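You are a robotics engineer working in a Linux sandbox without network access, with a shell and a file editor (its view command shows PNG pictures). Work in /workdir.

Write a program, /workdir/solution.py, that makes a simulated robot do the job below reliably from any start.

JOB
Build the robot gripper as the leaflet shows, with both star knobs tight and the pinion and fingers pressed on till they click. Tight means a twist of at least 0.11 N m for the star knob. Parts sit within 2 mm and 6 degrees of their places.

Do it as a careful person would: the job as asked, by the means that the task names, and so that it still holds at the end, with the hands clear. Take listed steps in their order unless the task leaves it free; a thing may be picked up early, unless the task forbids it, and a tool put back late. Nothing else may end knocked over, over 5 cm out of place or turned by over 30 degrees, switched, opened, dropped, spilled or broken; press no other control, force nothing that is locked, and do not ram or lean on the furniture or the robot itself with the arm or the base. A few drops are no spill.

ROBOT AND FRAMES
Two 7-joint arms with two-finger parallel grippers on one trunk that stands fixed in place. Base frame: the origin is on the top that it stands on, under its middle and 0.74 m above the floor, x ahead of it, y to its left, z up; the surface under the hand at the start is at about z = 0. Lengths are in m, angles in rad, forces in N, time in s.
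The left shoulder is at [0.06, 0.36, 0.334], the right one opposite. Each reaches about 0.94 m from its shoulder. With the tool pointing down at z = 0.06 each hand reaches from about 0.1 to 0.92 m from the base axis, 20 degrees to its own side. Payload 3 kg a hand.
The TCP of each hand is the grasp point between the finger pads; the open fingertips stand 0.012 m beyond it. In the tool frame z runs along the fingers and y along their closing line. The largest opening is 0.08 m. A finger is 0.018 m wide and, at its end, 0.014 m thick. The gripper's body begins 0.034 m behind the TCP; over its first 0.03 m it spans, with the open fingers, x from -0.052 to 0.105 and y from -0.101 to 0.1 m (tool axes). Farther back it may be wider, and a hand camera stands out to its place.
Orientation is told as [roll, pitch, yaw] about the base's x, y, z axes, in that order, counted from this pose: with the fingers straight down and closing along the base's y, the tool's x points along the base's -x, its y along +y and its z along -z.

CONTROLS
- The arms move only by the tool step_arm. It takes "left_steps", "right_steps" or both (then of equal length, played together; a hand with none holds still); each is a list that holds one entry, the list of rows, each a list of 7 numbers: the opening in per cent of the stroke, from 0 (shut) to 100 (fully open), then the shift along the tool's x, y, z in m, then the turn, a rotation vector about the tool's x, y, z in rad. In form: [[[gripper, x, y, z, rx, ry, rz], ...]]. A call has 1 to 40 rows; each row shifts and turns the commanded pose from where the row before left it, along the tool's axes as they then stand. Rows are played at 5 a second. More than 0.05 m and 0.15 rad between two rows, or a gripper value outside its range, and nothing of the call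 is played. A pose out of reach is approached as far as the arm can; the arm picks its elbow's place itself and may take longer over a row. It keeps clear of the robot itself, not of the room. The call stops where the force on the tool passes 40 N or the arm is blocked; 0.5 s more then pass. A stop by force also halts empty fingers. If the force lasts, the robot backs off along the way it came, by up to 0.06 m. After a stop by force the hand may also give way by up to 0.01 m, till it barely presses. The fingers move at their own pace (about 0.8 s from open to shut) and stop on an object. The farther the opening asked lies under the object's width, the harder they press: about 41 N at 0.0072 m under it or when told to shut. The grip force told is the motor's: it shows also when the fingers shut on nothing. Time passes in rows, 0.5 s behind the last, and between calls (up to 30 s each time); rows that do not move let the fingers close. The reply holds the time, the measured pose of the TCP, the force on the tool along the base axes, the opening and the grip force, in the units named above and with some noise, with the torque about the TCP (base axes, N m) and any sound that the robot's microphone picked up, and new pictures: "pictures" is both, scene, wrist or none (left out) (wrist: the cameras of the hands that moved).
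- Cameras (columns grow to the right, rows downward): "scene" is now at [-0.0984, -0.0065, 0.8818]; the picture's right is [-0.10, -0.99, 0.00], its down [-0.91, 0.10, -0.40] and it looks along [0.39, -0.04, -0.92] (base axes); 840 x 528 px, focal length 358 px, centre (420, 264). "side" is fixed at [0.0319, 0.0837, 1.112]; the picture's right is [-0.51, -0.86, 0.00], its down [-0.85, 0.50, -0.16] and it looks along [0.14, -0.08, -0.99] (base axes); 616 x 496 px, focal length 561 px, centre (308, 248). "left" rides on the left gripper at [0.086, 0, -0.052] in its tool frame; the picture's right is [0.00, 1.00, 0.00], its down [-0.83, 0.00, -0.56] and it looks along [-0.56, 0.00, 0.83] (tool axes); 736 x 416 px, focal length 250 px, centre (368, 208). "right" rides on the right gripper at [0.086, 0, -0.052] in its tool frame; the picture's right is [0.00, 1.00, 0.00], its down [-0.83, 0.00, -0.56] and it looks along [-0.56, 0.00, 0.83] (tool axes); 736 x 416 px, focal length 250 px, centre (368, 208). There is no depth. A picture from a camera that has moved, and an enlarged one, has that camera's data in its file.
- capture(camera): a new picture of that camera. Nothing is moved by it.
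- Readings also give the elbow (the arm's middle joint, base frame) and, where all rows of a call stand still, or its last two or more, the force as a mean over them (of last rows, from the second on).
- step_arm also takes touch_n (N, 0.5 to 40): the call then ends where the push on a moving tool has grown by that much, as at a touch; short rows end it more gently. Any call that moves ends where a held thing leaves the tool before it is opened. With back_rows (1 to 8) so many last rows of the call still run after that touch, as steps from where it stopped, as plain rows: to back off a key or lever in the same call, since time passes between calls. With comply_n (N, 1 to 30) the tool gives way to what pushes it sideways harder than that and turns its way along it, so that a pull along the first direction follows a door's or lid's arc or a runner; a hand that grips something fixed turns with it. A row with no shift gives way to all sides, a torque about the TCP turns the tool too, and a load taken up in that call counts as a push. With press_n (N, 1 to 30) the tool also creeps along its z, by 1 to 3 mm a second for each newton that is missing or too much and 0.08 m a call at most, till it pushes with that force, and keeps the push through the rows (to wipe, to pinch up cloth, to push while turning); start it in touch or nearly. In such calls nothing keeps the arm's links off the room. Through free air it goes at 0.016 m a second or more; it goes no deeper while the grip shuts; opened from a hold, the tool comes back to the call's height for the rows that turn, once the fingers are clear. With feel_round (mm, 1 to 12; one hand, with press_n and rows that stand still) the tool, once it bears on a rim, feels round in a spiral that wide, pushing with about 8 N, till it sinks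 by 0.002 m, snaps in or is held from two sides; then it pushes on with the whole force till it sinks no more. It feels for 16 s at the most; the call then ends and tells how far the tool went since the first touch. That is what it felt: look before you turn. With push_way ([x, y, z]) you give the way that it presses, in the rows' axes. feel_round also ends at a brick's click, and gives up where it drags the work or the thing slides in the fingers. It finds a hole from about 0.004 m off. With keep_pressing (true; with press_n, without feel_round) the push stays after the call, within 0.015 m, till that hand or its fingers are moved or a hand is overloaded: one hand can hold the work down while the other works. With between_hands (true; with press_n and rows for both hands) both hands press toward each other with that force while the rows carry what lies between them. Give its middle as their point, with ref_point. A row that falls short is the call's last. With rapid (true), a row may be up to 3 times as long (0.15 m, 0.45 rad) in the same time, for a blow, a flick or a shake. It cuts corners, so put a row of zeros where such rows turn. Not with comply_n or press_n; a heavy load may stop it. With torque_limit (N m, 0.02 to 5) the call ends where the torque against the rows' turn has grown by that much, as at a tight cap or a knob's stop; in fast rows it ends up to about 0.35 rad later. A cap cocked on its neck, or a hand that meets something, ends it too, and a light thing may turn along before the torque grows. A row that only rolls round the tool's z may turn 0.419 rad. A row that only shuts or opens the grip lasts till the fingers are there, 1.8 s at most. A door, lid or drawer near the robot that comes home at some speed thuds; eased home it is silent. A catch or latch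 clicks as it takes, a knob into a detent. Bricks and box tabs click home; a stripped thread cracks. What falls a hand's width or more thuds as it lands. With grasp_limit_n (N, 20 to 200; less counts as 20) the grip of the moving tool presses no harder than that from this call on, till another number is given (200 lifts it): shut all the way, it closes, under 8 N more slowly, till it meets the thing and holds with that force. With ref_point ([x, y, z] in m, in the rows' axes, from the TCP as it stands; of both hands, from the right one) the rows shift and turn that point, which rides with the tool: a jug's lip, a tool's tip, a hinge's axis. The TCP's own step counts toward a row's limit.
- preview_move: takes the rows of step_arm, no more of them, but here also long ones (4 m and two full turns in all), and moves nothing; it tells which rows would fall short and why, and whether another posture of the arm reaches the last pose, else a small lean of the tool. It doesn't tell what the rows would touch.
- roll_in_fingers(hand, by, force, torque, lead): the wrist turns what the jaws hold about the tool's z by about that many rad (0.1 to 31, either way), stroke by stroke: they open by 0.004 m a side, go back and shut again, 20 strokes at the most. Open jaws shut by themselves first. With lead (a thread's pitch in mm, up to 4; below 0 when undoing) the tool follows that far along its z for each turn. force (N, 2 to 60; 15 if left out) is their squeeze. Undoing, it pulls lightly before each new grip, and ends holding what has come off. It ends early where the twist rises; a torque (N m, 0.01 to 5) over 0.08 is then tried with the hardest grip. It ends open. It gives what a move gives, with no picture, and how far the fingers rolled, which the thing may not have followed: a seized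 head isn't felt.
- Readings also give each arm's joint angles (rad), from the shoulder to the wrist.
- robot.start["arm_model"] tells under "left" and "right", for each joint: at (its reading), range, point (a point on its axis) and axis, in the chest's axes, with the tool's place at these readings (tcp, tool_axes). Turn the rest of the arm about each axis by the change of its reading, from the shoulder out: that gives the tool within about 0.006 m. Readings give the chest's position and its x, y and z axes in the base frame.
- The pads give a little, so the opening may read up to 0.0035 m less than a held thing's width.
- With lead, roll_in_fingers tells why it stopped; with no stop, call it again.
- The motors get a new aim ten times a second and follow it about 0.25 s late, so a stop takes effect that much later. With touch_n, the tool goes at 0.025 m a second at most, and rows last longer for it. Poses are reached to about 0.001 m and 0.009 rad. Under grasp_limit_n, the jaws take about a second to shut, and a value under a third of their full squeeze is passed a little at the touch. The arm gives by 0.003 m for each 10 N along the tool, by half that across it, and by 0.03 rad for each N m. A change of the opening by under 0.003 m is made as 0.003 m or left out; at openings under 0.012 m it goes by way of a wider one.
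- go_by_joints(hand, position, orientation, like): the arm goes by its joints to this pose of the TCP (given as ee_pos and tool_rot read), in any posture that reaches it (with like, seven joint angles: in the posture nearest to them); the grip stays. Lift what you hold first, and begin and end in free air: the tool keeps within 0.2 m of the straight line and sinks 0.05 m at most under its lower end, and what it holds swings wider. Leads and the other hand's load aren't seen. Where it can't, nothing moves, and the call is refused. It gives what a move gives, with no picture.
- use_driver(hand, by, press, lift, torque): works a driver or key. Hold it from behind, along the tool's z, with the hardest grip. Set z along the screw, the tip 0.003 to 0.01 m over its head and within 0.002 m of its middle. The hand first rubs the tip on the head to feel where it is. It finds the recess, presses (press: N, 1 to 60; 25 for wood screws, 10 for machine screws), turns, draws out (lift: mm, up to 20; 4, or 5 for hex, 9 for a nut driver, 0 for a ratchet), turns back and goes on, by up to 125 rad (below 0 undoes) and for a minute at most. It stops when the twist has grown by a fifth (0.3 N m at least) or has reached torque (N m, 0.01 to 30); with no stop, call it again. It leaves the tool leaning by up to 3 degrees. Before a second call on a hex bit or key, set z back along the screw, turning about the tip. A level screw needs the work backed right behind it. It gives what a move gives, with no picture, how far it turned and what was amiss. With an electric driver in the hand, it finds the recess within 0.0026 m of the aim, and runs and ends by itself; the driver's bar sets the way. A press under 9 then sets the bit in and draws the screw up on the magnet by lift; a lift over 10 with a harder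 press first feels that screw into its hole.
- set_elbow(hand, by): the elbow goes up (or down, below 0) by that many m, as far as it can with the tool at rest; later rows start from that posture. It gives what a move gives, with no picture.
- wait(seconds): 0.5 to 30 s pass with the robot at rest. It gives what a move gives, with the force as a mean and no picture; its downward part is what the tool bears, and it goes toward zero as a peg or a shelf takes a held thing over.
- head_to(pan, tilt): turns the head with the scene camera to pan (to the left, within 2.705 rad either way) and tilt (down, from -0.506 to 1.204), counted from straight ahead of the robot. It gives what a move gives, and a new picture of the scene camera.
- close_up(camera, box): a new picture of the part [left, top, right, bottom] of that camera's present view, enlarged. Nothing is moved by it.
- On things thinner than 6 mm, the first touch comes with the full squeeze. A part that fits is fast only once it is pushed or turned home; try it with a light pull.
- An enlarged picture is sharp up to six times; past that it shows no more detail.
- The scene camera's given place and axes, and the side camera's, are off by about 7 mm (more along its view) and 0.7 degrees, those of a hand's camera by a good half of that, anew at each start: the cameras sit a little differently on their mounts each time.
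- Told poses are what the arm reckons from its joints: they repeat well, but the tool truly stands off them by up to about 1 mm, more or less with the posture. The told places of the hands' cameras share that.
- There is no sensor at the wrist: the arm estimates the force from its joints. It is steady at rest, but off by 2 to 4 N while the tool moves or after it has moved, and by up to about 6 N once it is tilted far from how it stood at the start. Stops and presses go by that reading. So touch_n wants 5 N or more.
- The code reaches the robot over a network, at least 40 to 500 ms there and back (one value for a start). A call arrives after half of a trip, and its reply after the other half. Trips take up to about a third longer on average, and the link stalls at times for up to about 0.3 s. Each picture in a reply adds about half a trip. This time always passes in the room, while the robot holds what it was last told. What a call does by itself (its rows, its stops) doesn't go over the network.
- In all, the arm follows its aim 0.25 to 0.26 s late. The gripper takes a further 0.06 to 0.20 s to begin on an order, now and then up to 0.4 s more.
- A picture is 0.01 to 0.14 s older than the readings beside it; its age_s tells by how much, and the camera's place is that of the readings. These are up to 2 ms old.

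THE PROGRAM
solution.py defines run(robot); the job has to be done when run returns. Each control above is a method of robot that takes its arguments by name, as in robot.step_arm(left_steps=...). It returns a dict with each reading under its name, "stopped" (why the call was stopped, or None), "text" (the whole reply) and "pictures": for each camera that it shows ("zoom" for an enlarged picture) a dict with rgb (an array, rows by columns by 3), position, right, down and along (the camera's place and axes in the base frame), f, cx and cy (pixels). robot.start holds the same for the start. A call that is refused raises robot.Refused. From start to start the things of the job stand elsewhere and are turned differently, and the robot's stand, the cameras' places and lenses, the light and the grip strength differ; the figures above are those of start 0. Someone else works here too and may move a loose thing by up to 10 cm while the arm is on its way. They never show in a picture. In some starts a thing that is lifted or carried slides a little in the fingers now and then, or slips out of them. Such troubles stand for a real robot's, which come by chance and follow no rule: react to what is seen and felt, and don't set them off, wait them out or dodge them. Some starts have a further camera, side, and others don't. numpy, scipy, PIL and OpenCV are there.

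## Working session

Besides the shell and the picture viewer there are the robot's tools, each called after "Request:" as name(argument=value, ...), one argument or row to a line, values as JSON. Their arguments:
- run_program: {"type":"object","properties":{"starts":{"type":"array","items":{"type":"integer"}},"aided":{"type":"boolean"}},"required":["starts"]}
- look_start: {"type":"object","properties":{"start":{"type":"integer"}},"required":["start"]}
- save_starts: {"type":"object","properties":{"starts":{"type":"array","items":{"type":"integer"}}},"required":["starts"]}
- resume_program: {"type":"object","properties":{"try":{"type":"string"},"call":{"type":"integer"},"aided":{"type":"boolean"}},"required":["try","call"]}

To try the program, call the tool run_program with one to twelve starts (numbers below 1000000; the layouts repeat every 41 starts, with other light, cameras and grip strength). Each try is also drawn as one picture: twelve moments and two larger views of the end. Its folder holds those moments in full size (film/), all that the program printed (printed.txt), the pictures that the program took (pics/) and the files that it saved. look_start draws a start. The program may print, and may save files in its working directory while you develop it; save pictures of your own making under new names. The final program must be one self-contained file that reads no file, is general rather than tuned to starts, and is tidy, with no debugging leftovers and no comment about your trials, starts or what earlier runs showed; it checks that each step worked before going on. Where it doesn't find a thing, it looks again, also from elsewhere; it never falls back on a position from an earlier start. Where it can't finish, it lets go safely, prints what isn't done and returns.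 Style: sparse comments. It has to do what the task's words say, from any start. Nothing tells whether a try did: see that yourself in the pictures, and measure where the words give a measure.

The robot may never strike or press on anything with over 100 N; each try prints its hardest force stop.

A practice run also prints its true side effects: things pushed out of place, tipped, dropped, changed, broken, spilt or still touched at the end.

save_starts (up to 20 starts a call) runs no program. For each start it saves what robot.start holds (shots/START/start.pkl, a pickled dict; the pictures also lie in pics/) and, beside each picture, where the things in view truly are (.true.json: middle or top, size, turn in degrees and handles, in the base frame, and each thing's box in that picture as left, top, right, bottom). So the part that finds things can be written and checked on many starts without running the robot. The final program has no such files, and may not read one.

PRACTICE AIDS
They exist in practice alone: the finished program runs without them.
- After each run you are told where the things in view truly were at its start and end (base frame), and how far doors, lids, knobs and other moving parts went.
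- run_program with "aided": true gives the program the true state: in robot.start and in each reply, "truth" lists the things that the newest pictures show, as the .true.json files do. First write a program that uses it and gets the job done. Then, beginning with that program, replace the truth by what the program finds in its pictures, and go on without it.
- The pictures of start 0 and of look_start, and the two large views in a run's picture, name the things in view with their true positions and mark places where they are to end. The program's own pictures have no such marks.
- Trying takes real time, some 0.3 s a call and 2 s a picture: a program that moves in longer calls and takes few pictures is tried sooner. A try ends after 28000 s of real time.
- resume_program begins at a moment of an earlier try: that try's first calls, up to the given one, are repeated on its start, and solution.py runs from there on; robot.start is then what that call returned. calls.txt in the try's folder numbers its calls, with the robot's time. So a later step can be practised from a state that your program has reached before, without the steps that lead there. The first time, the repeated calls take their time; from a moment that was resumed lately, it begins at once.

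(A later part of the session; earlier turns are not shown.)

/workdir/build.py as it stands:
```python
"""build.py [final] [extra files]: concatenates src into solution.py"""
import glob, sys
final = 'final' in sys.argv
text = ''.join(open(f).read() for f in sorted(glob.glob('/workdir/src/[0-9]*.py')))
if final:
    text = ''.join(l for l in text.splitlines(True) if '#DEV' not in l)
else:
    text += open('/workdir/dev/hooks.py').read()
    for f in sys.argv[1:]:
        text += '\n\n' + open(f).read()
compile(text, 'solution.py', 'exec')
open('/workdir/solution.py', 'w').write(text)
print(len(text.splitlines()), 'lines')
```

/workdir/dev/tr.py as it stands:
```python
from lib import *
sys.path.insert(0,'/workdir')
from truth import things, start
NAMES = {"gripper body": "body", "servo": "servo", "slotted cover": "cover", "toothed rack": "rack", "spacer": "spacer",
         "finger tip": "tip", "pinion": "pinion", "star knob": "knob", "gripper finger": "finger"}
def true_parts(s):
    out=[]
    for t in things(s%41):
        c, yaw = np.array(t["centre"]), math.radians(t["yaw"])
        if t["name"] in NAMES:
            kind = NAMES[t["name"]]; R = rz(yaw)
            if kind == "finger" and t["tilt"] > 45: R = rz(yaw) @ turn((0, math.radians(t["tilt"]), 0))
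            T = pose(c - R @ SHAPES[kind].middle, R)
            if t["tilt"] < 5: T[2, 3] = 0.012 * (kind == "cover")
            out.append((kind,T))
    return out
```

```bash
cd /workdir && cat src/65_scout.py; cat dev/hooks.py dev/allmock.sh
```

```text
# ---------------------------------------------------------------- looking for things

CELLS = np.array(list(itertools.product(np.arange(-0.04, 0.66, 0.02), np.arange(-0.9, 0.62, 0.02), [0.01])))
SURE = 0.33


def overlap(a, b, margin):
    """Whether the middle of one of two things lies in the other, as seen from above."""
    return any(clearance(s.boxes(), t.boxes()[0][0][:3, 3] * [1, 1, 0] + np.linspace(0, 0.02, 5)[:, None] * UP).min() < margin
               for s, t in ((a, b), (b, a)))


class Scout(Rig):
    def __init__(self, robot):
        super().__init__(robot)
        self.tone, self.decoys, self.body = None, [], None

    def head_view(self, pan=0.0):
        return View(self.link.call("head_to", pan=pan, tilt=1.2)["pictures"]["scene"])

    def survey(self):
        """Clears the view, then finds the kit and all that stands around it."""
        self.things, self.bulky, self.clutter = [], [], [Clutter(at(600), (0.44, 2.4, 0.29))]
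        for arm in self.arms:
            arm.glide(pose((-0.04, 0, max(0.36 - arm.T[2, 3], 0))) @ arm.T)
        for arm in self.arms:
            self.park(arm)
        views = {"scene": self.head_view(), **{arm.hand: arm.wide() for arm in self.arms}}
        self.tone, self.clutter = table_tone(views["scene"]), []
        masks = {view: colours(view, self.tone) for view in views.values()}
        seen = [(score, thing, view) for view in masks for score, thing in bulky_things(view, masks[view])]
        for score, thing, view in sorted(seen, key=lambda s: -s[0]):
            if all(dist(thing.T[:2, 3], t.T[:2, 3]) > (0.4 if t.kind == thing.kind else 0.15) for t in self.bulky):
                thing.refit(view, masks[view])
                self.bulky.append(thing)
                note("bulky", thing.kind, view.tool is None, round(score, 2), thing.T[:2, 3], round(math.degrees(heading(thing.T))))  #DEV
        cells = CELLS
        for camera, view in views.items():
            cells = self.scan(camera, view, cells, SHAPES)
        for view in masks:
            self.map_clutter(view, masks[view])

    def map_clutter(self, view, masks):
        known = self.everything()
        for patch, P in islands(view, ~masks["wood"], masks["wood"], 100 * MM ** 2, 0.02, 0.6):
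            outline = view.ground(cv2.findNonZero(patch)[:, 0], 0.008)[:, :2]
            middle, size, angle = cv2.minAreaRect(outline.astype(np.float32))
            steep = dist(P[:2], view.eye[:2]) < 1.2 * view.eye[2]
            if steep and max(size) < 0.17 and min(size) > 0.008 and masks["odd"][patch > 0].mean() > 0.3:
                thing = Clutter(pose((*middle, 0), rz(math.radians(angle))), (*size, min(0.8 * min(size), 0.06)), view)
                if not any(overlap(thing, t, 0.005 if t.source is view else 0.02) for t in known):
                    self.clutter.append(thing)

    def scan(self, camera, view, cells, kinds):
        """Looks closely at those cells of the table that a wide picture shows, and gives back the others."""
        masks = colours(view, self.tone)
        px = float(view.scale(view.ground(view.size / 2)))
        table = masks["wood"].astype(np.uint8)
        for patch, _ in islands(view, ~masks["wood"], masks["wood"], 0, 0.02, 0.5):
            table |= cv2.dilate(patch, disc(2))
        self.record(view, view, [k for k in kinds if SHAPES[k].radius * px > 22])
        uv = view.project(cells)
        facing = unit(view.eye - cells)
        todo = view.shows(uv, 6) & (sample(table, uv) > 0) & (facing[:, 2] > 0.62) & (facing @ view.T[:3, 2] < -0.3)
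        done = np.zeros(len(cells), bool)
        size = np.round(view.size * np.clip(0.75 * MM * px, 1 / 6, 0.6)).astype(int)
        corners = np.array(list(itertools.product(*(np.linspace(0, n, 25).astype(int) for n in view.size - size))))
        rim = np.minimum(0.025 * px, size / 8)
        inside = (np.abs(uv - (corners + size / 2)[:, None]) < size / 2 - rim).all(2)
        while (inside @ (todo & ~done).astype(int)).max() > min(25, len(cells) // 20):
            best = (inside @ (todo & ~done).astype(int)).argmax()
            picture = self.link.zoom(camera, corners[best], size)
            picture = dict(picture, position=view.told[:3, 3])
            self.record(View(picture, offset(view.told, view.T), view.tool, view.screens), view, kinds)
            done |= inside[best] & todo
        return cells[~done]

    def record(self, view, source, kinds):
        masks = colours(view, self.tone)
        if self.body in self.things:
            view.screens = view.screens + [(self.body.shape, self.body.T)]
        for kind in kinds:
            rivals = self.loose(kind)
            shape = self.body.shape if kind == "body" and self.body and len(self.body.members) > 1 else None
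            for merit, T in spot(view, masks, kind, shape):
                if kind in ("pinion", "knob") and T[2, 2] < -0.98:
                    T = T @ pose(R=turn((PI, 0, 0)))
                T = grounded(SHAPES[kind], T, RESTS[kind][0][2, 3])
                thing = Thing(kind, T, merit - 0.15 * (kind == "spacer" and T[2, 2] < 0.9), source)
                twins = [t for t in rivals if dist(t.middle, thing.middle) < 0.02 + thing.shape.radius / 2][:1]
                rivals = [t for t in rivals if t not in twins]
                twins += [t for t in self.things if t.kind != kind and overlap(thing, t, 0.004)]
                refuted = any(k == kind and dist(P, thing.middle) < 0.02 for k, P in self.decoys)
                refuted |= any(clearance(t.boxes(), np.linspace(thing.middle, view.eye, 60)).min() == 0 for t in self.bulky)
                beaten = any(t.merit + 0.15 * (t.kind == kind and t.source is not source) > thing.merit for t in twins)
                if thing.merit > SURE and not refuted and not beaten:
                    note("  seen", kind, round(thing.merit, 2), thing.middle, "up", T[2, :3], round(math.degrees(heading(T))))  #DEV
                    self.things = [t for t in self.things if t not in twins] + [thing]
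                    self.clutter = [c for c in self.clutter if not (c.source and overlap(c, thing, 0.005))]

    def loose(self, kind):
        return [t for t in self.things if t.kind == kind]

    def hover(self, P, height, count):
        """Yields an arm each time that its camera is over P, seeing it from another side."""
        options = [(c + self.effort(a, q) + 2 * (not a.calibrated), a, q, yaw)
                   for a in self.arms for c, q, yaw in self.viewpoints(a, P, height)]
        for _ in range(count):
            if options:
                _, arm, q, yaw = min(options, key=lambda o: o[0])
                options = [o for o in options if abs(wrap(o[3] - yaw)) > 1.8]
                self.engage(arm, q)
                if not arm.load:
                    arm.jaws(0.08)
                yield arm

    def lookouts(self, near):
        """Yields (camera, wide picture, cells to scan) from one place after another, beginning near that place."""
        def around(P):
            return CELLS[np.linalg.norm(CELLS - P, axis=1) < 0.2]

        for arm in self.hover(near, 0.24, 2) if near is not None else ():
            yield arm.hand, arm.wide(), around(near)
        for arm in self.arms:
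            self.park(arm)
        for pan in (0.9, -0.9) if near is None else ():
            yield "scene", self.head_view(pan), around(np.zeros(3))
        yield "scene", self.head_view(), CELLS
        for arm in self.arms:
            yield arm.hand, arm.wide(), CELLS
        places = [(0.12, 0.12), (0.12, -0.12), (0.4, 0.2), (0.4, -0.2), (0.3, -0.6), (0.3, 0.5), (0.1, -0.65)]
        for P in [t.middle * [1, 1, 0] for t in [self.body] if t] + [np.array([*p, 0]) for p in places]:
            for arm in self.hover(P, 0.24, 2):
                yield arm.hand, arm.wide(), around(P)

    def search(self, kind, near=None):
        """Looks about until it sees a part of that kind that it didn't know of."""
        before = len(self.loose(kind))
        say("search", kind, near)  #DEV
        for camera, view, cells in self.lookouts(near):
            self.scan(camera, view, cells, [kind])
            if len(self.loose(kind)) > before:
                return
        raise Trouble(f"no {kind} is to be seen")

    def identify(self, arm, thing):
        """Measures a thing from close by, and gives the picture."""
        view = arm.look(thing.points(), 0.028 if thing.source else 0.012)
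        masks = colours(view, self.tone)
        fits = []
        doubtful = arm.calibrated and thing.upright and thing.kind in ("body", "servo") and (thing.source or len(thing.members) == 1)
        for yaw in (0, PI) if doubtful else (0,):
            T, quality = slide(view, thing.shape, thing.T @ at(yaw=yaw), 0.012 if thing.source else 0.006, thing.spin)
            fits.append((quality * (1.1 if thing.upright else 1), T))
        if max(f[0] for f in fits) < 0.33 or thing is not self.body:
            fits += spot(view, masks, thing.kind, thing.shape if len(thing.members) > 1 else None)
        others = [t.middle for t in self.loose(thing.kind) if t is not thing]
        merit, T = max((f for f in fits if all(dist(put(f[1], thing.shape.middle), P) > 0.015 for P in others)),
                       key=lambda f: f[0], default=(0, T))
        snap("see_" + thing.kind, view, [(thing.shape, T)])  #DEV
        note("identify", thing.kind, arm.hand, [round(f[0], 2) for f in fits], mm(put(T, thing.shape.middle) - thing.middle), "up", T[2, :3], "z", mm(T[2, 3]))  #DEV
        if merit < (0.2 if thing is self.body else 0.27):
            self.things.remove(thing)
            if thing.merit < 0.5:
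                self.decoys.append((thing.kind, thing.middle))
            raise Lost(f"the {thing.kind} isn't where it was", thing.kind, thing.middle * [1, 1, 0] if thing.merit > 0.5 else None)
        self.correct(thing.source, (put(T, thing.shape.middle) - thing.middle) * [1, 1, 0])
        thing.T, thing.merit, thing.source = T, 1.0, None
        self.clutter = [c for c in self.clutter if not (c.source and overlap(c, thing, 0.005))]
        return view

    def correct(self, source, error):
        """What one picture showed is off by about the same amount all over."""
        if source and dist(error) < source.slack:
            source.slack = 0.012
            for thing in self.everything():
                if thing.source is source:
                    thing.T = pose(error) @ thing.T

    def glance(self, arm, clutter=False):
        """Measures the leaflet or carton next to a hand anew and, if asked, maps what else lies there."""
        near = [t for t in self.bulky if clearance(t.boxes(), arm.T[:3, 3] - UP * 0.02) < 0.14]
        if arm.calibrated and (near or clutter):
            view = arm.wide()
            masks = colours(view, self.tone)
            for thing in near:
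                thing.refit(view, masks)
            if clutter:
                self.map_clutter(view, masks)

    def calibrate(self, arm):
        """Finds how the hand's camera sits, from four views of the body."""
        if arm.calibrated:
            return
        body, views = self.body, []
        arm.jaws(0.08)
        sets = list(itertools.combinations(self.viewpoints(arm, body.middle, 0.11), 4))
        if not sets:
            raise Trouble(f"the {arm.hand} hand can't get over the body")
        best = min(sets, key=lambda s: sum(o[0] for o in s) + 2 * abs(sum(np.exp(1j * o[2]) for o in s)))
        for _, q, _ in sorted(best, key=lambda o: o[1][6], reverse=bool(arm.q[6] > 0)):
            self.engage(arm, q)
            views.append(arm.look(body.points(), 0.012) if views else self.identify(arm, body))
        result = hand_eye(views, body.shape, lifted(body.T, -body.T[2, 3]))
        if result is None:
            raise Trouble("the views of the body don't agree")
        (arm.mount, body.T), arm.calibrated = result, True
        self.identify(arm, body)


import os, pickle, time as _time, json as _json
np.set_printoptions(precision=3, suppress=True, linewidth=200)
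_LOG = open("log.txt", "w") if not os.path.exists("/workdir/dev/OFFLINE_" + str(os.getpid())) else None
_S = {"calls": 0, "t": 0.0, "pic": 0, "cap": 1600, "truth": []}


def note(*a):
    line = " ".join(str(x) for x in a)
    if _LOG:
        _LOG.write(f"[{_S['calls']} t{_S['t']:.0f}] {line}\n"); _LOG.flush()


def say(*a):
    note(*a); print(f"[{_S['calls']}]", *a)


def trace(control, arguments, reply):
    _S["calls"] += 1
    if _S["calls"] > _S["cap"]: raise SystemError("too many calls")
    _S["t"] = reply.get("time", _S["t"])
    if reply.get("truth"): _S["truth"] = reply["truth"]
    if control not in ("close_up", "capture"):
        extra = [l for l in reply["text"].splitlines() if not l.startswith(("left_", "right_", "time", "chest", "head pan", "left joints", "right joints"))]
        extra = " | ".join(extra)
        if extra.strip(): note("      >", control, {k: v for k, v in arguments.items() if not k.endswith("steps") and k not in ("like", "position", "orientation")}, extra[:500])


def snap(name, view, items):
    im = view.rgb[..., ::-1].copy()
    for k, (shape, T) in enumerate(items):
        idx, uv, n, w = view.edges(shape, T, margin=0)
        for p in uv[::2]:
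            cv2.circle(im, (int(round(p[0] * 16)), int(round(p[1] * 16))), 12, [(0, 255, 0), (255, 0, 255), (255, 255, 0), (0, 255, 255)][k % 4], -1, cv2.LINE_AA, 4)
    if view.tool is not None: im = im[::-1, ::-1]
    cv2.imwrite(f"s{_S['calls']:04d}_{name}.jpg", im, [cv2.IMWRITE_JPEG_QUALITY, 90])
    pickle.dump(dict(told=view.told, T=view.T, f=view.f, c=view.c, tool=view.tool, poses=[T for _, T in items]), open(f"s{_S['calls']:04d}_{name}.pkl", "wb"))
VERBOSE = False


def mm(x): return np.round(np.asarray(x) * 1000, 1)


def dump(job, name, left=None):
    state = dict(left=left, tone=job.tone, decoys=job.decoys, clicks=job.link.clicks - job.clicks,
                 things=[(t.kind, t.T, t.merit, t.source is not None, t.members, t is job.body) for t in job.things],
                 bulky=[(t.kind, t.T) for t in job.bulky], clutter=[(t.T, t.size) for t in job.clutter],
                 arms=[dict(mount=a.mount, calibrated=a.calibrated, opening=a.opening, gaps=a.gaps[-30:], aim=a.aim) for a in job.arms],
                 q=[a.q for a in job.arms], loads=[a.load and (a.load.kind, a.hold, tuple(a.grip)) for a in job.arms],
                 now={k: v for k, v in job.link.now.items() if k not in ("pictures", "truth")})
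    pickle.dump(state, open(f"c{_S['calls']:04d}_{name.split()[-1]}.state", "wb"))


def restore(job, state):
    class Source: slack = 0.012
    job.tone, job.decoys, job.things = state["tone"], state["decoys"], []
    for kind, T, merit, source, members, is_body in state["things"]:
        t = Thing(kind, T, merit, Source() if source else None); t.members = members; t.set_member(0, *members[0])
        job.things.append(t)
        if is_body: job.body = t
    job.bulky = [Bulky(k, (*T[:2, 3], heading(T))) for k, T in state["bulky"]]
    job.clutter = [Clutter(T, size) for T, size in state["clutter"]]
    for a, d in zip(job.arms, state["arms"]): vars(a).update(d)


STATE = None
def resumed(job, tasks):
    if not STATE: return tasks
    restore(job, STATE)
    return tasks[-STATE["left"]:]
def checkpoint(job, name, left): note("##", name); dump(job, name, left)
def tell(r):
    return " | ".join(l for l in r["text"].splitlines() if not l.startswith(("left_", "right_", "time", "chest", "head pan", "left joints", "right joints")))[:600]
cd /workdir
L=${@:-$(seq 0 40)}
echo $L | tr ' ' '\n' | timeout 1500 xargs -P2 -n1 python dev/mock.py > /tmp/m0.txt 2>&1
sort -V /tmp/m0.txt | sed 's/Not done.*//; s/shift finger True up/F/g; s/The gripper is built./OK/; s/site \[[^|]*None | //; s/shift //g; s/ True / /g; s/ *0.031//g; s/TROUBLE Trouble/!/g; s/\(\.[0-9][0-9]\)[0-9]\{5,\}/\1/g; s/  */ /g; s/Stopped, since.*/STOP/' | cut -c1-380
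```

```bash
cd /workdir && grep -n "twist\|roll_in" runs/029_start9/log.txt | cut -c1-330 | head -40; cat dev/t40.py; cat dev/mock.py | head -150
```

```text
18:[224 t398]       > roll_in_fingers {'hand': 'right', 'by': 0.4, 'force': 15, 'torque': 0.14, 'lead': 0.8} fingers rolled: 0.401 | strokes: 1
20:[225 t398]   twist 0.4 0.14 None [  0.   -0.2   0.1   1.2  -0.4 398. ] [ 0.74  0.11  0.23 -2.82 -0.12  2.93  0.06] [(0.03, -83.0), (0.064, 18.0)]
22:[227 t409]       > roll_in_fingers {'hand': 'right', 'by': 1.2, 'force': 15, 'torque': 0.14, 'lead': 0.8} fingers rolled: 1.204 | strokes: 2
24:[228 t409]   twist 1.2 0.14 None [  -0.1   -0.3    0.1   -2.4    0.  1204. ] [ 0.74  0.11  0.23 -2.83 -0.12  2.93  0.86] [(0.03, -83.0), (0.063, -51.0)]
26:[230 t424]       > roll_in_fingers {'hand': 'right', 'by': 2.0, 'force': 15, 'torque': 0.14, 'lead': 0.8} fingers rolled: 2.007 | strokes: 2
28:[231 t424]   twist 2.0 0.14 None [   0.3   -0.2    0.3   -4.    -0.  2000. ] [ 0.83  0.1   0.16 -2.83 -0.07  2.93  1.61] [(0.03, -83.0), (0.063, -166.0)]
31:[234 t453]       > roll_in_fingers {'hand': 'right', 'by': 3.5, 'force': 15, 'torque': 0.14, 'lead': 0.8} fingers rolled: 3.491 | strokes: 3
33:[235 t453]   twist 3.5 0.14 None [  0.7   0.    0.4   0.7  -4.  349. ] [ 0.51  0.13  0.44 -2.83 -0.25  2.94  0.09] [(0.03, -83.0), (0.063, -7.0)]
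35:[237 t497]       > roll_in_fingers {'hand': 'right', 'by': 12, 'force': 15, 'torque': 0.14, 'lead': 0.8} fingers rolled: 12.008 | strokes: 5
37:[238 t497]   twist 12 0.14 None [   1.6   -0.1    2.1    9.2    7.7 2580. ] [ 0.82  0.12  0.16 -2.83 -0.11  2.94  2.23] [(0.03, -83.0), (0.061, 26.0)]
40:[241 t551]       > roll_in_fingers {'hand': 'right', 'by': 12, 'force': 15, 'torque': 0.14, 'lead': 0.8} fingers rolled: 12.008 | strokes: 5
42:[242 t551]   twist 12 0.14 None [  -0.3   -0.5    2.1    6.4    2.8 2581. ] [ 0.78  0.11  0.19 -2.83 -0.13  2.94  2.24] [(0.03, -83.0), (0.06, 60.0)]
45:[245 t597]       > roll_in_fingers {'hand': 'right', 'by': 12, 'force': 15, 'torque': 0.14, 'lead': 0.8} fingers rolled: 4.294 | strokes: 4 | stopped: the twist at the wrist rose to the torque asked for
47:[246 t597]   twist 12 0.14 the twist at the wrist rose to the torque asked for [  -0.8    0.2    1.     3.    -0.9 1194. ] [ 0.55  0.13  0.4  -2.83 -0.25  2.94  0.95] [(0.03, -84.0), (0.059, 140.0)]
49:[248 t612]       > roll_in_fingers {'hand': 'right', 'by': 1.5, 'force': 15, 'torque': 0.18, 'lead': 0.8} fingers rolled: 1.501 | strokes: 2
51:[249 t612]   twist 1.5 0.18 None [   0.3   -0.3    0.1   -0.    -3.2 1496. ] [ 0.59  0.12  0.36 -2.83 -0.22  2.94  1.22] [(0.03, -84.0), (0.059, 114.0)]
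112:[302 t747]       > roll_in_fingers {'hand': 'left', 'by': 12, 'force': 15, 'torque': 0.14, 'lead': 0.8} fingers rolled: 12.008 | strokes: 5
114:[303 t747]   twist 12 0.14 None [   0.9   -1.3   -0.1  -11.6    5.5 2576.2] [ 0.08  0.13 -0.95 -2.89  0.54  2.94  1.9 ] [(0.03, -86.0), (0.062, -129.0), (0.059, 113.0)]
117:[306 t800]       > roll_in_fingers {'hand': 'left', 'by': 12, 'force': 15, 'torque': 0.14, 'lead': 0.8} fingers rolled: 12.008 | strokes: 5
119:[307 t800]   twist 12 0.14 None [   0.    -0.3    0.6   -5.7    2.2 2572.2] [ 0.08  0.1  -0.98 -2.9   0.42  2.94  1.97] [(0.03, -86.0), (0.061, -95.0), (0.059, 114.0)]
122:[310 t853]       > roll_in_fingers {'hand': 'left', 'by': 12, 'force': 15, 'torque': 0.14, 'lead': 0.8} fingers rolled: 12.008 | strokes: 5
124:[311 t853]   twist 12 0.14 None [  -0.2   -0.2    1.2   -7.9   19.9 2584.1] [ 0.09  0.12 -0.96 -2.88  0.56  2.93  1.87] [(0.03, -86.0), (0.059, -62.0), (0.059, 114.0)]
127:[314 t893]       > roll_in_fingers {'hand': 'left', 'by': 12, 'force': 15, 'torque': 0.14, 'lead': 0.8} fingers rolled: 3.735 | strokes: 4 | stopped: the twist at the wrist rose to the torque asked for
129:[315 t893]   twist 12 0.14 the twist at the wrist rose to the torque asked for [ -0.3   0.2  -0.2  -3.5  -2.2 672. ] [-0.21  0.08 -0.72 -2.9   0.28  2.96  0.17] [(0.03, -85.0), (0.059, 157.0), (0.059, 114.0)]
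131:[317 t907]       > roll_in_fingers {'hand': 'left', 'by': 1.5, 'force': 15, 'torque': 0.18, 'lead': 0.8} fingers rolled: 1.501 | strokes: 2
133:[318 t907]   twist 1.5 0.18 None [   1.    -1.4   -0.8   -3.2    4.8 1494. ] [-0.07  0.13 -0.8  -2.88  0.51  2.95  0.82] [(0.03, -86.0), (0.059, 139.0), (0.059, 114.0)]
from diag import *
job=Job(Fake(9)); job.things=[]; job.bulky=[]; job.clutter=[Clutter(at(660),(0.1,1.0,0.27))]
body=Thing("body",at()); job.body=body; job.things=[body]
for n in range(1,10): body.set_member(n,STEPS[n].kind,STEPS[n].seat)
HOLDS=[at(-66,0,z) @ pose(R=turn((0,-math.radians(tilt),0)) @ rz(side) @ DOWN) for side,tilts,z in ((PI,(45,55,65,75),50),(0,(25,35,45),50)) for tilt in tilts]
def pairs(n,T,half):
    body.T=T; found=[]
    F=T@at(yaw=PI*(STEPS[n].seat[0,3]<0))
    for arm in job.arms:
        holder=job.other(arm)
        sp=job.space(arm,0.027)
        for yaw in (0,0.5,-0.5,PI/2,-PI/2,PI):
            G=F@at(64,0,71,yaw+PI)@pose(R=DOWN)
            st=sp.stance([G@at(yaw=a) for a in np.linspace(-half,half,5)])
            if not st: continue
            q=st[1]; hb=hand_balls(0.027)
            Q=[nearest(arm.hand,G@at(yaw=a),q+np.eye(7)[6]*(a+half))[0] for a in np.linspace(-half,half,5)]
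            beside=[b for qq in Q for b in arm_balls(arm.hand,qq,hb)]
            s2=job.space(holder,0.07,(),beside)
            for k,H in enumerate(HOLDS):
                lane=s2.lane(F@H,-0.05*(F@H)[:3,2])
                if lane: found.append((round(st[0]+lane[0],1),arm.hand[0],round(yaw,1),k))
    return sorted(found)
half=float(sys.argv[1])
for x in (0.22,0.3,0.38,0.46):
  for y in (0,0.12,0.24):
    row=[]
    for a in range(0,180,30):
        T=pose((x,y,0),rz(math.radians(a)))
        r=[pairs(n,T,half) for n in (8,9)]
        row.append(f"{a}:"+"/".join(f"{p[0][0]}{p[0][1]}{p[0][3]}" if p else "-" for p in r))
    print(x,y,"  ".join(row),flush=True)
"""Kinematic mock: vision returns the belief, the arms follow by IK. usage: mock.py [-v] layouts..."""
import sys, time, os
os.environ["OMP_NUM_THREADS"] = os.environ["OPENBLAS_NUM_THREADS"] = "1"
sys.path.insert(0, '/workdir/dev')
import lib
from tr import true_parts, things, start, NAMES
g = vars(lib)
globals().update({k: v for k, v in g.items() if not k.startswith('__')})
V = '-v' in sys.argv
EV = []
def ev(*a):
    line = " ".join(map(str, a))
    if line not in EV[-3:]: EV.append(line)
    if V: print(*a)
g['note'] = (lambda *a: print("   ", *a) if not str(a[0]).startswith(("   rows", "   swing")) else None) if V else (lambda *a: None)
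g['say'] = ev
g['_S'] = {"truth": []}
g['dump'] = lambda *a: None
g['resumed'] = lambda job, tasks: tasks
g['checkpoint'] = lambda job, name, left: ev("##", name) if V else None
g['print'] = ev


class Fake:
    class Refused(Exception): pass
    def __init__(self, s):
        st = start(s); self.pictures = st["pictures"]
        self.q = {h: SIGN[h] * np.array(st[h + "_joint angles"]) + ZERO[h] for h in HANDS}
        self.w = {h: 0.08 for h in HANDS}; self.expect = 0; self.t = 0; self.n = 0; self.short = 0
        self.aim = {h: chain(h, self.q[h])[7] for h in HANDS}
        self.start = dict(self.reply(), pictures=self.pictures)
    def reply(self, text="", stopped=None):
        self.n += 1
        if self.n > 1500: raise SystemError("too many calls")
        r = dict(text=text, stopped=stopped, time=self.t)
        for h in HANDS:
            T = chain(h, self.q[h])[7]
            r.update({h + "_ee_pos": T[:3, 3], h + "_tool_rot": Rotation.from_matrix(T[:3, :3] @ DOWN).as_euler("xyz"), h + "_grip_width": self.w[h],
                      h + "_joint angles": (self.q[h] - ZERO[h]) * SIGN[h], h + "_contact_force": np.zeros(3)})
        return r
    def ik(self, h, T):
        q = self.q[h]
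        f = postures(h, T, q7=np.clip(q[6] + np.linspace(-0.5, 0.5, 101), -2.85, 2.85), margin=0.0)
        if not len(f): return None
        b = f[np.linalg.norm(f - q, axis=1).argmin()]
        return b if dist(b, q) < 0.7 or apart(h, b, q) < 0.06 else None
    def step_arm(self, left_steps=None, right_steps=None, **o):
        h = "left" if left_steps else "right"; rows = (left_steps or right_steps)[0]
        assert 1 <= len(rows) <= 40
        for r in rows:
            assert 0 <= r[0] <= 100 and dist(r[1:4]) <= 0.05 and dist(r[4:]) <= (0.419 if dist(r[1:6]) < 1e-9 else 0.15), r
            self.aim[h] = nudge(self.aim[h], np.array(r[1:]))
            q = self.ik(h, self.aim[h]) if dist(r[1:6]) > 1e-9 else self.q[h] + np.eye(7)[6] * r[6]
            if q is not None and abs(q[6]) > 2.87: q = None
            if q is None: self.short += 1; V and ev("  SHORT", h, np.round(self.aim[h][:3, 3], 3), np.round(self.q[h], 2))
            else: self.q[h] = q
            self.w[h] = r[0] * 0.0008 if r[0] > 0 else self.w[h] if self.w[h] <= self.expect + 1e-6 or self.held.get(h) else self.expect
            self.held[h] = r[0] == 0
            self.t += max(0.2, dist(r[1:4]) / 0.025 * ("touch_n" in o))
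        self.t += 0.8
        return self.reply("heard: snap" if "press_n" in o else "")
    held = {}
    def go_by_joints(self, hand, position, orientation, like):
        q = SIGN[hand] * np.array(like) + ZERO[hand]
        self.t += 1.5 + np.abs(q - self.q[hand]).max() * 1.0
        self.q[hand] = q; self.aim[hand] = chain(hand, q)[7]
        return self.reply()
    def roll_in_fingers(self, hand, by, **o):
        self.t += 3 * by; self.w[hand] = 0.027; self.held[hand] = False; self.rolls = getattr(self, "rolls", 0) + (by > 10)
        return self.reply("rose to the torque" if self.rolls % 4 == 0 else "")


class Blind:
    def __init__(self, tool): self.screens, self.tool = [], tool
def look(self, *a, **k): self.link.robot.t += 0.5; self.link.robot.n += 1; return Blind(self.T)
Arm.look = look
_shut = Arm.shut
def shut(self, width): self.link.robot.expect = width; return _shut(self, width)
Arm.shut = shut
g['triangulate'] = lambda steep, low, shape, T, spin: (T, 1.0)
g['slide'] = lambda view, shape, T, *a, **k: (T, 1.0)
g['hand_eye'] = lambda views, shape, T: (np.zeros(6), T)
Job.glance = lambda *a, **k: None
Job.has_slid = lambda *a: False
def measure(self, view, n, ranges):
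    kind, S = self.body.members[n]
    return (lifted(S, -1.0 * MM) if kind == "knob" and S[2, 3] > 0.0535 else S), 1.0
Job.measure = measure
def identify(self, arm, thing):
    thing.source, thing.merit = None, 1.0
    return arm.look()
Job.identify = identify
def search(self, kind, near=None): raise SystemError("search " + kind)
Job.search = search
def survey(self):
    self.things, self.bulky, self.clutter = [], [], [Clutter(at(600), (0.44, 2.4, 0.29))]
    for arm in self.arms: arm.glide(pose((-0.04, 0, max(0.36 - arm.T[2, 3], 0))) @ arm.T)
    for arm in self.arms: self.park(arm)
    self.clutter = []
    populate(self, LAYOUT)
def populate(self, s):
    for kind, T in true_parts(s):
        self.things.append(Thing(kind, grounded(SHAPES[kind], T, RESTS[kind][0][2, 3]), 0.6, object()))
    for t in things(s):
        c, yaw = np.array(t["centre"]), math.radians(t["yaw"])
        if t["name"] == "leaflet":
            a = wrap(yaw + PI / 2, PI); self.bulky.append(Bulky("leaflet", (*(c[:2] - 0.0965 * np.array([math.cos(a), math.sin(a)])), a)))
        elif "carton of" in t["name"]: self.bulky.append(Bulky("carton", (*c[:2], wrap(yaw, PI / 2))))
        elif t["name"] not in NAMES and t["foot_top_z"][1] > 0:
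            self.clutter.append(Clutter(pose((*c[:2], 0), rz(yaw)), (*t["size"][:2], t["foot_top_z"][1])))
    ev("missing", [k for k, n in (("body",1),("servo",1),("pinion",1),("rack",2),("spacer",2),("cover",1),("knob",2),("finger",2),("tip",2)) if len(self.loose(k)) < n]) if len(self.things) < 14 else None
Job.survey = survey
_shift = Job.shift
def shift(self, thing, prospect):
    before = thing.T; t0 = time.process_time()
    r = _shift(self, thing, prospect)
    ev("shift", thing.kind, r, "up" if thing.T[2, 2] > before[2, 2] + 0.3 else "", np.round(thing.T[:2, 3], 2), f"{time.process_time() - t0:.0f}s")
    return r
Job.shift = shift

if __name__ == "__main__":
    for LAYOUT in [int(a) for a in sys.argv[1:] if a.isdigit()]:
        EV.clear(); Fake.held = {}; robot = Fake(LAYOUT); t0 = time.process_time()
        try: lib.run(robot)
        except SystemError as e: ev("ABORT", e)
        print(f"L{LAYOUT} calls {robot.n} t {robot.t:.0f} short {robot.short} cpu {time.process_time() - t0:.0f} |", " | ".join(e[:150] for e in EV[:30]) if not V else "", flush=True)
```

```bash
cd /workdir && grep -n "twist \|member" runs/029_start9/log.txt | cut -c1-250 | sed 's/\[ *[-0-9. ]*\] \[ *[-0-9. ]*\] \[(/ [(/' | head -60; ls runs/029_start9 | head -80
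```

```text
19:[225 t398]   member knob 0.32 [  0.    0.    3.3   0.    0.  274.3]
20:[225 t398]   twist 0.4 0.14 None  [(0.03, -83.0), (0.064, 18.0)]
23:[228 t409]   member knob 0.38 [ 0.   0.   3.   0.   0.  78.3]
24:[228 t409]   twist 1.2 0.14 None  [(0.03, -83.0), (0.063, -51.0)]
27:[231 t424]   member knob 0.28 [  0.    0.    3.4   0.    0.  203.4]
28:[231 t424]   twist 2.0 0.14 None  [(0.03, -83.0), (0.063, -166.0)]
32:[235 t453]   member knob 0.41 [   0.     0.     2.2    0.     0.  -262.5]
33:[235 t453]   twist 3.5 0.14 None  [(0.03, -83.0), (0.063, -7.0)]
36:[238 t497]   member knob 0.23 [   0.     0.     1.7    0.     0.  -583.4]
37:[238 t497]   twist 12 0.14 None  [(0.03, -83.0), (0.061, 26.0)]
41:[242 t551]   member knob 0.25 [   0.     0.     0.3    0.     0.  -854.8]
42:[242 t551]   twist 12 0.14 None  [(0.03, -83.0), (0.06, 60.0)]
45:[245 t597]       > roll_in_fingers {'hand': 'right', 'by': 12, 'force': 15, 'torque': 0.14, 'lead': 0.8} fingers rolled: 4.294 | strokes: 4 | stopped: the twist at the wrist rose to the torque asked for
46:[246 t597]   member knob 0.39 [   0.     0.    -1.6    0.     0.  -817.5]
47:[246 t597]   twist 12 0.14 the twist at the wrist rose to the torque asked for  [(0.03, -84.0), (0.059, 140.0)]
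50:[249 t612]   member knob 0.41 [    0.      0.     -1.7     0.      0.  -1235.1]
51:[249 t612]   twist 1.5 0.18 None  [(0.03, -84.0), (0.059, 114.0)]
57:[253 t617]   member knob 0.62 [   -0.5     0.9    -1.9     0.      0.  -1253.4]
93:[284 t670]   member knob 0.6 [    0.4     1.1     2.8    -0.     -0.  -1812.3]
113:[303 t747]   member knob 0.42 [    0.      0.      4.6    -0.     -0.  -2289.5]
114:[303 t747]   twist 12 0.14 None  [(0.03, -86.0), (0.062, -129.0), (0.059, 113.0)]
118:[307 t800]   member knob 0.36 [   -0.      0.      3.1    -0.     -0.  -2667. ]
119:[307 t800]   twist 12 0.14 None  [(0.03, -86.0), (0.061, -95.0), (0.059, 114.0)]
123:[311 t853]   member knob 0.34 [  -0.     0.     0.8    0.     0.  3074. ]
124:[311 t853]   twist 12 0.14 None  [(0.03, -86.0), (0.059, -62.0), (0.059, 114.0)]
127:[314 t893]       > roll_in_fingers {'hand': 'left', 'by': 12, 'force': 15, 'torque': 0.14, 'lead': 0.8} fingers rolled: 3.735 | strokes: 4 | stopped: the twist at the wrist rose to the torque asked for
128:[315 t893]   member knob 0.29 [  -0.     0.    -0.5    0.     0.  2833.4]
129:[315 t893]   twist 12 0.14 the twist at the wrist rose to the torque asked for  [(0.03, -85.0), (0.059, 157.0), (0.059, 114.0)]
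132:[318 t907]   member knob 0.26 [  -0.     0.     0.5    0.     0.  2562.8]
133:[318 t907]   twist 1.5 0.18 None  [(0.03, -86.0), (0.059, 139.0), (0.059, 114.0)]
138:[322 t912]   member knob 0.57 [  -1.6   -0.6   -0.2    0.     0.  2349.1]
c0207_knob.state
c0253_knob.state
c0258_trouble.state
c0284_knob.state
calls.txt
film
film.png
log.txt
pics
printed.txt
s0214_see_body.jpg
s0214_see_body.pkl
s0220_see_body.jpg
s0220_see_body.pkl
s0225_member_knob.jpg
s0225_member_knob.pkl
s0228_member_knob.jpg
s0228_member_knob.pkl
s0231_member_knob.jpg
s0231_member_knob.pkl
s0235_member_knob.jpg
s0235_member_knob.pkl
s0238_member_knob.jpg
s0238_member_knob.pkl
s0242_member_knob.jpg
s0242_member_knob.pkl
s0246_member_knob.jpg
s0246_member_knob.pkl
s0249_member_knob.jpg
s0249_member_knob.pkl
s0253_member_knob.jpg
s0253_member_knob.pkl
s0253_see_body.jpg
s0253_see_body.pkl
s0258_see_knob.jpg
s0258_see_knob.pkl
s0267_see_knob.jpg
s0267_see_knob.pkl
s0269_low_knob.jpg
s0269_low_knob.pkl
s0271_shut_knob.jpg
s0271_shut_knob.pkl
s0274_see_body.jpg
s0274_see_body.pkl
s0276_held_knob.jpg
s0276_held_knob.pkl
s0277_near_knob.jpg
s0277_near_knob.pkl
s0284_member_knob.jpg
s0284_member_knob.pkl
s0284_see_body.jpg
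s0284_see_body.pkl
s0292_see_body.jpg
s0292_see_body.pkl
s0298_see_body.jpg
s0298_see_body.pkl
s0303_member_knob.jpg
s0303_member_knob.pkl
s0307_member_knob.jpg
s0307_member_knob.pkl
s0311_member_knob.jpg
s0311_member_knob.pkl
s0315_member_knob.jpg
s0315_member_knob.pkl
s0318_member_knob.jpg
s0318_member_knob.pkl
s0322_member_knob.jpg
s0322_member_knob.pkl
s0322_see_body.jpg
s0322_see_body.pkl
solution.py
```

```bash
cd /workdir && cat src/20_fit.py; cat dev/x8.py dev/x9.py dev/resume.py
```

```text
# ---------------------------------------------------------------- fitting models to pictures

class View:
    """A picture, its camera's true pose (x right, y down, z along) and the shapes that screen things in it."""

    def __init__(self, picture, mount=np.zeros(6), tool=None, screens=()):
        self.rgb, self.tool, self.screens, self.maps = picture["rgb"], tool, list(screens), {}
        self.told = pose(picture["position"], Rotation.from_matrix(
            np.c_[picture["right"], picture["down"], picture["along"]]).as_matrix())
        self.f, self.c = picture["f"], np.array([picture["cx"], picture["cy"]]) - 0.5
        self.size = np.array(self.rgb.shape[1::-1])
        self.lab = cv2.cvtColor(cv2.GaussianBlur(self.rgb.astype(np.float32) / 255, (0, 0), 0.9), cv2.COLOR_RGB2LAB)
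        self.remount(mount)
        self.slack = 0.03

    def remount(self, mount):
        self.T = nudge(self.told, mount)
        self.eye = self.T[:3, 3]

    def project(self, P):
        Q = (np.asarray(P) - self.eye) @ self.T[:3, :3]
        return self.c + self.f * Q[..., :2] / np.maximum(Q[..., 2:], 1e-3)

    def ground(self, uv, z=0.0):
        """Where the rays through these pixels meet the height z."""
        q = (np.asarray(uv, float) - self.c) / self.f
        D = q[..., :1] * self.T[:3, 0] + q[..., 1:] * self.T[:3, 1] + self.T[:3, 2]
        return self.eye + D * (z - self.eye[2]) / np.minimum(D[..., 2:], -1e-3)

    def scale(self, P):
        """Pixels per metre at P."""
        return self.f / np.maximum((np.asarray(P) - self.eye) @ self.T[:3, 2], 1e-3)

    def shows(self, uv, margin=0.0):
        return ((uv > margin) & (uv < self.size - 1 - margin)).all(-1)

    def edges(self, shape, T, margin=4):
        """The model's visible samples: index, pixel, direction across the edge and weight."""
        idx = shape.outline(T, self.eye, self.screens)
        P = put(T, shape.P[idx])
        uv = self.project(P)
        along = self.project(P + 1e-4 * shape.tangent[idx] @ T[:3, :3].T) - uv
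        weight = shape.length[idx] * np.minimum(1, np.linalg.norm(along, axis=1) / (1e-4 * self.scale(P)))
        keep = self.shows(uv, margin)
        return idx[keep], uv[keep], (unit(along)[:, ::-1] * [1, -1])[keep], weight[keep]


class Match:
    """The picture edges found within reach of a model's edges."""

    def __init__(self, view, shape, T, reach):
        idx, uv, normal, weight = view.edges(shape, T)
        self.view, self.total, self.px = view, weight.sum(), float(view.scale(put(T, shape.middle)))
        window = max(reach * self.px, 1.5)
        s = np.arange(-math.ceil(window) - 2, math.ceil(window) + 2.1, 0.5)
        strength = np.zeros((len(idx), len(s) - 2))
        if len(idx):
            line = uv[:, None] + s[:, None] * normal[:, None]
            side = (normal[:, ::-1] * [1, -1])[:, None]
            colour = sum(cv2.remap(view.lab, (line + k * side).astype(np.float32), None, cv2.INTER_CUBIC,
                                   borderMode=cv2.BORDER_REPLICATE) for k in (-1.5, 0, 1.5)) / 3
            strength = np.linalg.norm(colour[:, 2:] - colour[:, :-2], axis=2)
        a, b, c, s = strength[:, :-2], strength[:, 1:-1], strength[:, 2:], s[2:-2]
        merit = np.where((b >= a) & (b > c) & (np.abs(s) <= window + 0.5), b / (b + 2) * np.exp(-(s / window) ** 2), 0)
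        rows, k = np.arange(len(idx)), merit.argmax(1)
        a, b, c = a[rows, k], b[rows, k], c[rows, k]
        shift = s[k] + 0.25 * (a - c) / np.minimum(a - 2 * b + c, -1e-6)
        ok = (merit[rows, k] > 0) & (b > 0.45)
        self.idx, self.P, self.normal = idx[ok], shape.P[idx[ok]], normal[ok]
        self.level = ((uv * normal).sum(1) + shift)[ok]
        self.weight = (weight * b ** 2 / (b ** 2 + 1))[ok]

    def errors(self, T):
        return ((self.view.project(put(T, self.P)) * self.normal).sum(1) - self.level) / self.px

    def support(self, T, tolerance=0.15 * MM):
        return float(self.weight @ np.exp(-(self.errors(T) / max(tolerance, 0.8 / self.px)) ** 2))


def solve(errors, weight, x, sigma, tolerance, rounds=3):
    """Robust least squares, with x held near 0 by a prior of that sigma."""
    free = np.flatnonzero(sigma)
    for _ in range(rounds):
        e = errors(x)
        J = np.stack([(errors(x + 1e-6 * (np.arange(len(x)) == i)) - e) / 1e-6 for i in free], 1)
        w = weight / (1 + (e / tolerance) ** 2) ** 2 / (0.25 * MM) ** 2
        prior = 1 / np.asarray(sigma)[free] ** 2
        x = x.copy()
        x[free] -= np.linalg.solve(J.T * w @ J + np.diag(prior), J.T @ (w * e) + prior * x[free])
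    return x


def refine(views, shape, T0, sigma, start=None, reaches=(0.9, 0.5, 0.3, 0.2)):
    """The pose near T0 that best fits the edges, and the share of the model's edges that it explains."""
    x = np.zeros(6) if start is None else offset(T0, start) * (np.asarray(sigma) > 0)
    for reach in np.array(reaches) * MM:
        found = [Match(v, shape, nudge(T0, x), reach) for v in views]
        weight = np.concatenate([m.weight for m in found])
        if len(weight) < 10:
            return T0, 0.0
        tolerance = max(reach * 0.6, 0.7 / min(m.px for m in found))
        x = solve(lambda y: np.concatenate([m.errors(nudge(T0, y)) for m in found]), weight, x, sigma, tolerance)
    T = nudge(T0, x)
    return T, sum(m.support(T) for m in found) / sum(m.total for m in found)


def edge_maps(view, grain, P):
    """Edge strength in 8 directions, on a copy of the picture with pixels of about that grain."""
    k = min(1.0, 1.2 ** -round(math.log(grain * float(view.scale(P)), 1.2)))
    if k not in view.maps:
        lab = cv2.resize(view.lab, None, fx=k, fy=k, interpolation=cv2.INTER_AREA)
        gx, gy = cv2.Sobel(lab, -1, 1, 0) / 8, cv2.Sobel(lab, -1, 0, 1) / 8
        xx, xy, yy = (np.einsum("ijk,ijk->ij", a, b) for a, b in ((gx, gx), (gx, gy), (gy, gy)))
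        raw = np.sqrt(np.abs([xx * math.cos(a) ** 2 + xy * math.sin(2 * a) + yy * math.sin(a) ** 2
                              for a in np.arange(8) * PI / 8]))
        net = np.maximum(raw - 0.7 * np.roll(raw, 4, 0), 0)
        view.maps[k] = np.pad(net / (net + 2.5), ((0, 0), (1, 1), (1, 1)))
    return view.maps[k], k


def sweep(view, shape, T0, ranges, grain, keep):
    """Tries a grid of nudges of T0 and gives the best few distinct poses."""
    idx, uv, normal, weight = view.edges(shape, T0, margin=-20)
    if len(idx) < 10:
        return []
    pick = np.searchsorted(np.cumsum(weight), (np.arange(260) + 0.5) / 260 * weight.sum())
    P, uv, normal = shape.P[idx[pick]], uv[pick], normal[pick]
    maps, k = edge_maps(view, grain, put(T0, shape.middle))
    J = np.stack([view.project(put(nudge(T0, d), P)) - uv for d in np.eye(6) * 1e-4]) * 1e4 * k
    steps = 1.5 / np.maximum(np.sqrt((J ** 2).sum(2).mean(1)), 1e-6)
    axes = [np.linspace(-r, r, 2 * math.ceil(r / s) + 1) for r, s in zip(ranges, steps)]
    grid = np.stack(np.meshgrid(*axes, indexing="ij"), -1).reshape(-1, 6).astype(np.float32)
    way = np.round(np.arctan2(normal[:, 1], normal[:, 0]) * 8 / PI).astype(int) % 8
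    base, J = ((uv + 0.5) * k + 1).astype(np.float32), J.astype(np.float32)
    score = np.concatenate([
        maps[way, np.clip((base[:, 1] + g @ J[..., 1]).astype(np.int32), 0, maps.shape[1] - 1),
             np.clip((base[:, 0] + g @ J[..., 0]).astype(np.int32), 0, maps.shape[2] - 1)].mean(1)
        for g in np.array_split(grid, len(grid) // 2000 + 1)])
    best = []
    while len(best) < keep and score.max() > (0.8 * best[0][0] if best else 0):
        i = score.argmax()
        best.append((score[i], nudge(T0, grid[i].astype(float))))
        score[(np.abs(grid - grid[i]) <= 1.6 * steps).all(1)] = 0
    return [T for _, T in best]


def locate(view, shape, T0, ranges, sigma, grain=0.5 * MM, keep=3):
    fits = [refine([view], shape, T0, sigma, T) for T in sweep(view, shape, T0, ranges, grain, keep)]
    return max(fits, key=lambda f: f[1], default=(T0, 0.0))


def hand_eye(views, shape, T0):
    """A camera's error of mounting, and the pose of a thing on the table that it saw from several sides."""
    found = []
    for view in views:
        T, quality = locate(view, shape, T0, (0.016, 0.016, 0.004, 0, 0, 0.06), (0.02, 0.02, 0.006, 0.02, 0.02, 0.1),
                            grain=1.2 * MM)
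        T, quality = locate(view, shape, T, (0.002, 0.002, 0.002, 0, 0, 0.01), (0.01, 0.01, 0.006, 0.02, 0.02, 0.05))
        note("  calibration view", round(quality, 2), np.round(offset(T0, T) * 1000, 1))  #DEV
        if quality > 0.45:
            found.append(Match(view, shape, T, 0.2 * MM))
    if len(found) < 3:
        return None

    def errors(x):
        return np.concatenate([m.errors(m.view.T @ inv(nudge(m.view.told, x[6:])) @ nudge(T0, x[:6])) for m in found])

    x, sigma = np.zeros(12), [0.05, 0.05, 0, 0, 0, 0.3] + [0.005] * 3 + [0.01] * 3
    for tolerance in (0.05, 0.003, 0.001):
        x = solve(errors, np.concatenate([m.weight for m in found]) / 20, x, sigma, tolerance)
    note("  mount", np.round(x[6:] * 1000, 2), "residual", np.round(np.median(np.abs(errors(x))) * 1000, 3))  #DEV
    return (x[6:], nudge(T0, x[:6])) if np.median(np.abs(errors(x))) < 0.5 * MM else None
_S["cap"] = 3000
_tasks = resumed
def resumed(job, tasks): return _tasks(job, tasks)[:3]
_twist = Job.twist
def twist(self, arm, n, start, angle, torque):
    if not _S.get("probed"):
        _S["probed"] = True
        for a in (0.4, 1.2, 2.0, 3.5): _twist(self, arm, n, start, a, torque)
    return _twist(self, arm, n, start, angle, torque)
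Job.twist = twist
"""resume.py statefile [extra.py]: builds a solution that goes on from a checkpoint"""
import sys, base64, subprocess, os
f=sys.argv[1]; n=int(os.path.basename(f)[1:5])
open('/workdir/dev/xres.py','w').write(f'''import base64
STATE = pickle.loads(base64.b64decode({base64.b64encode(open(f,"rb").read())!r}))
_S["calls"] = {n}
_run = run
def run(robot):
    robot.start = dict(STATE["now"], pictures={{}})
    _run(robot)
''')
subprocess.run(['python','/workdir/build.py','/workdir/dev/xres.py']+sys.argv[2:])
print('resume at call',n)
```

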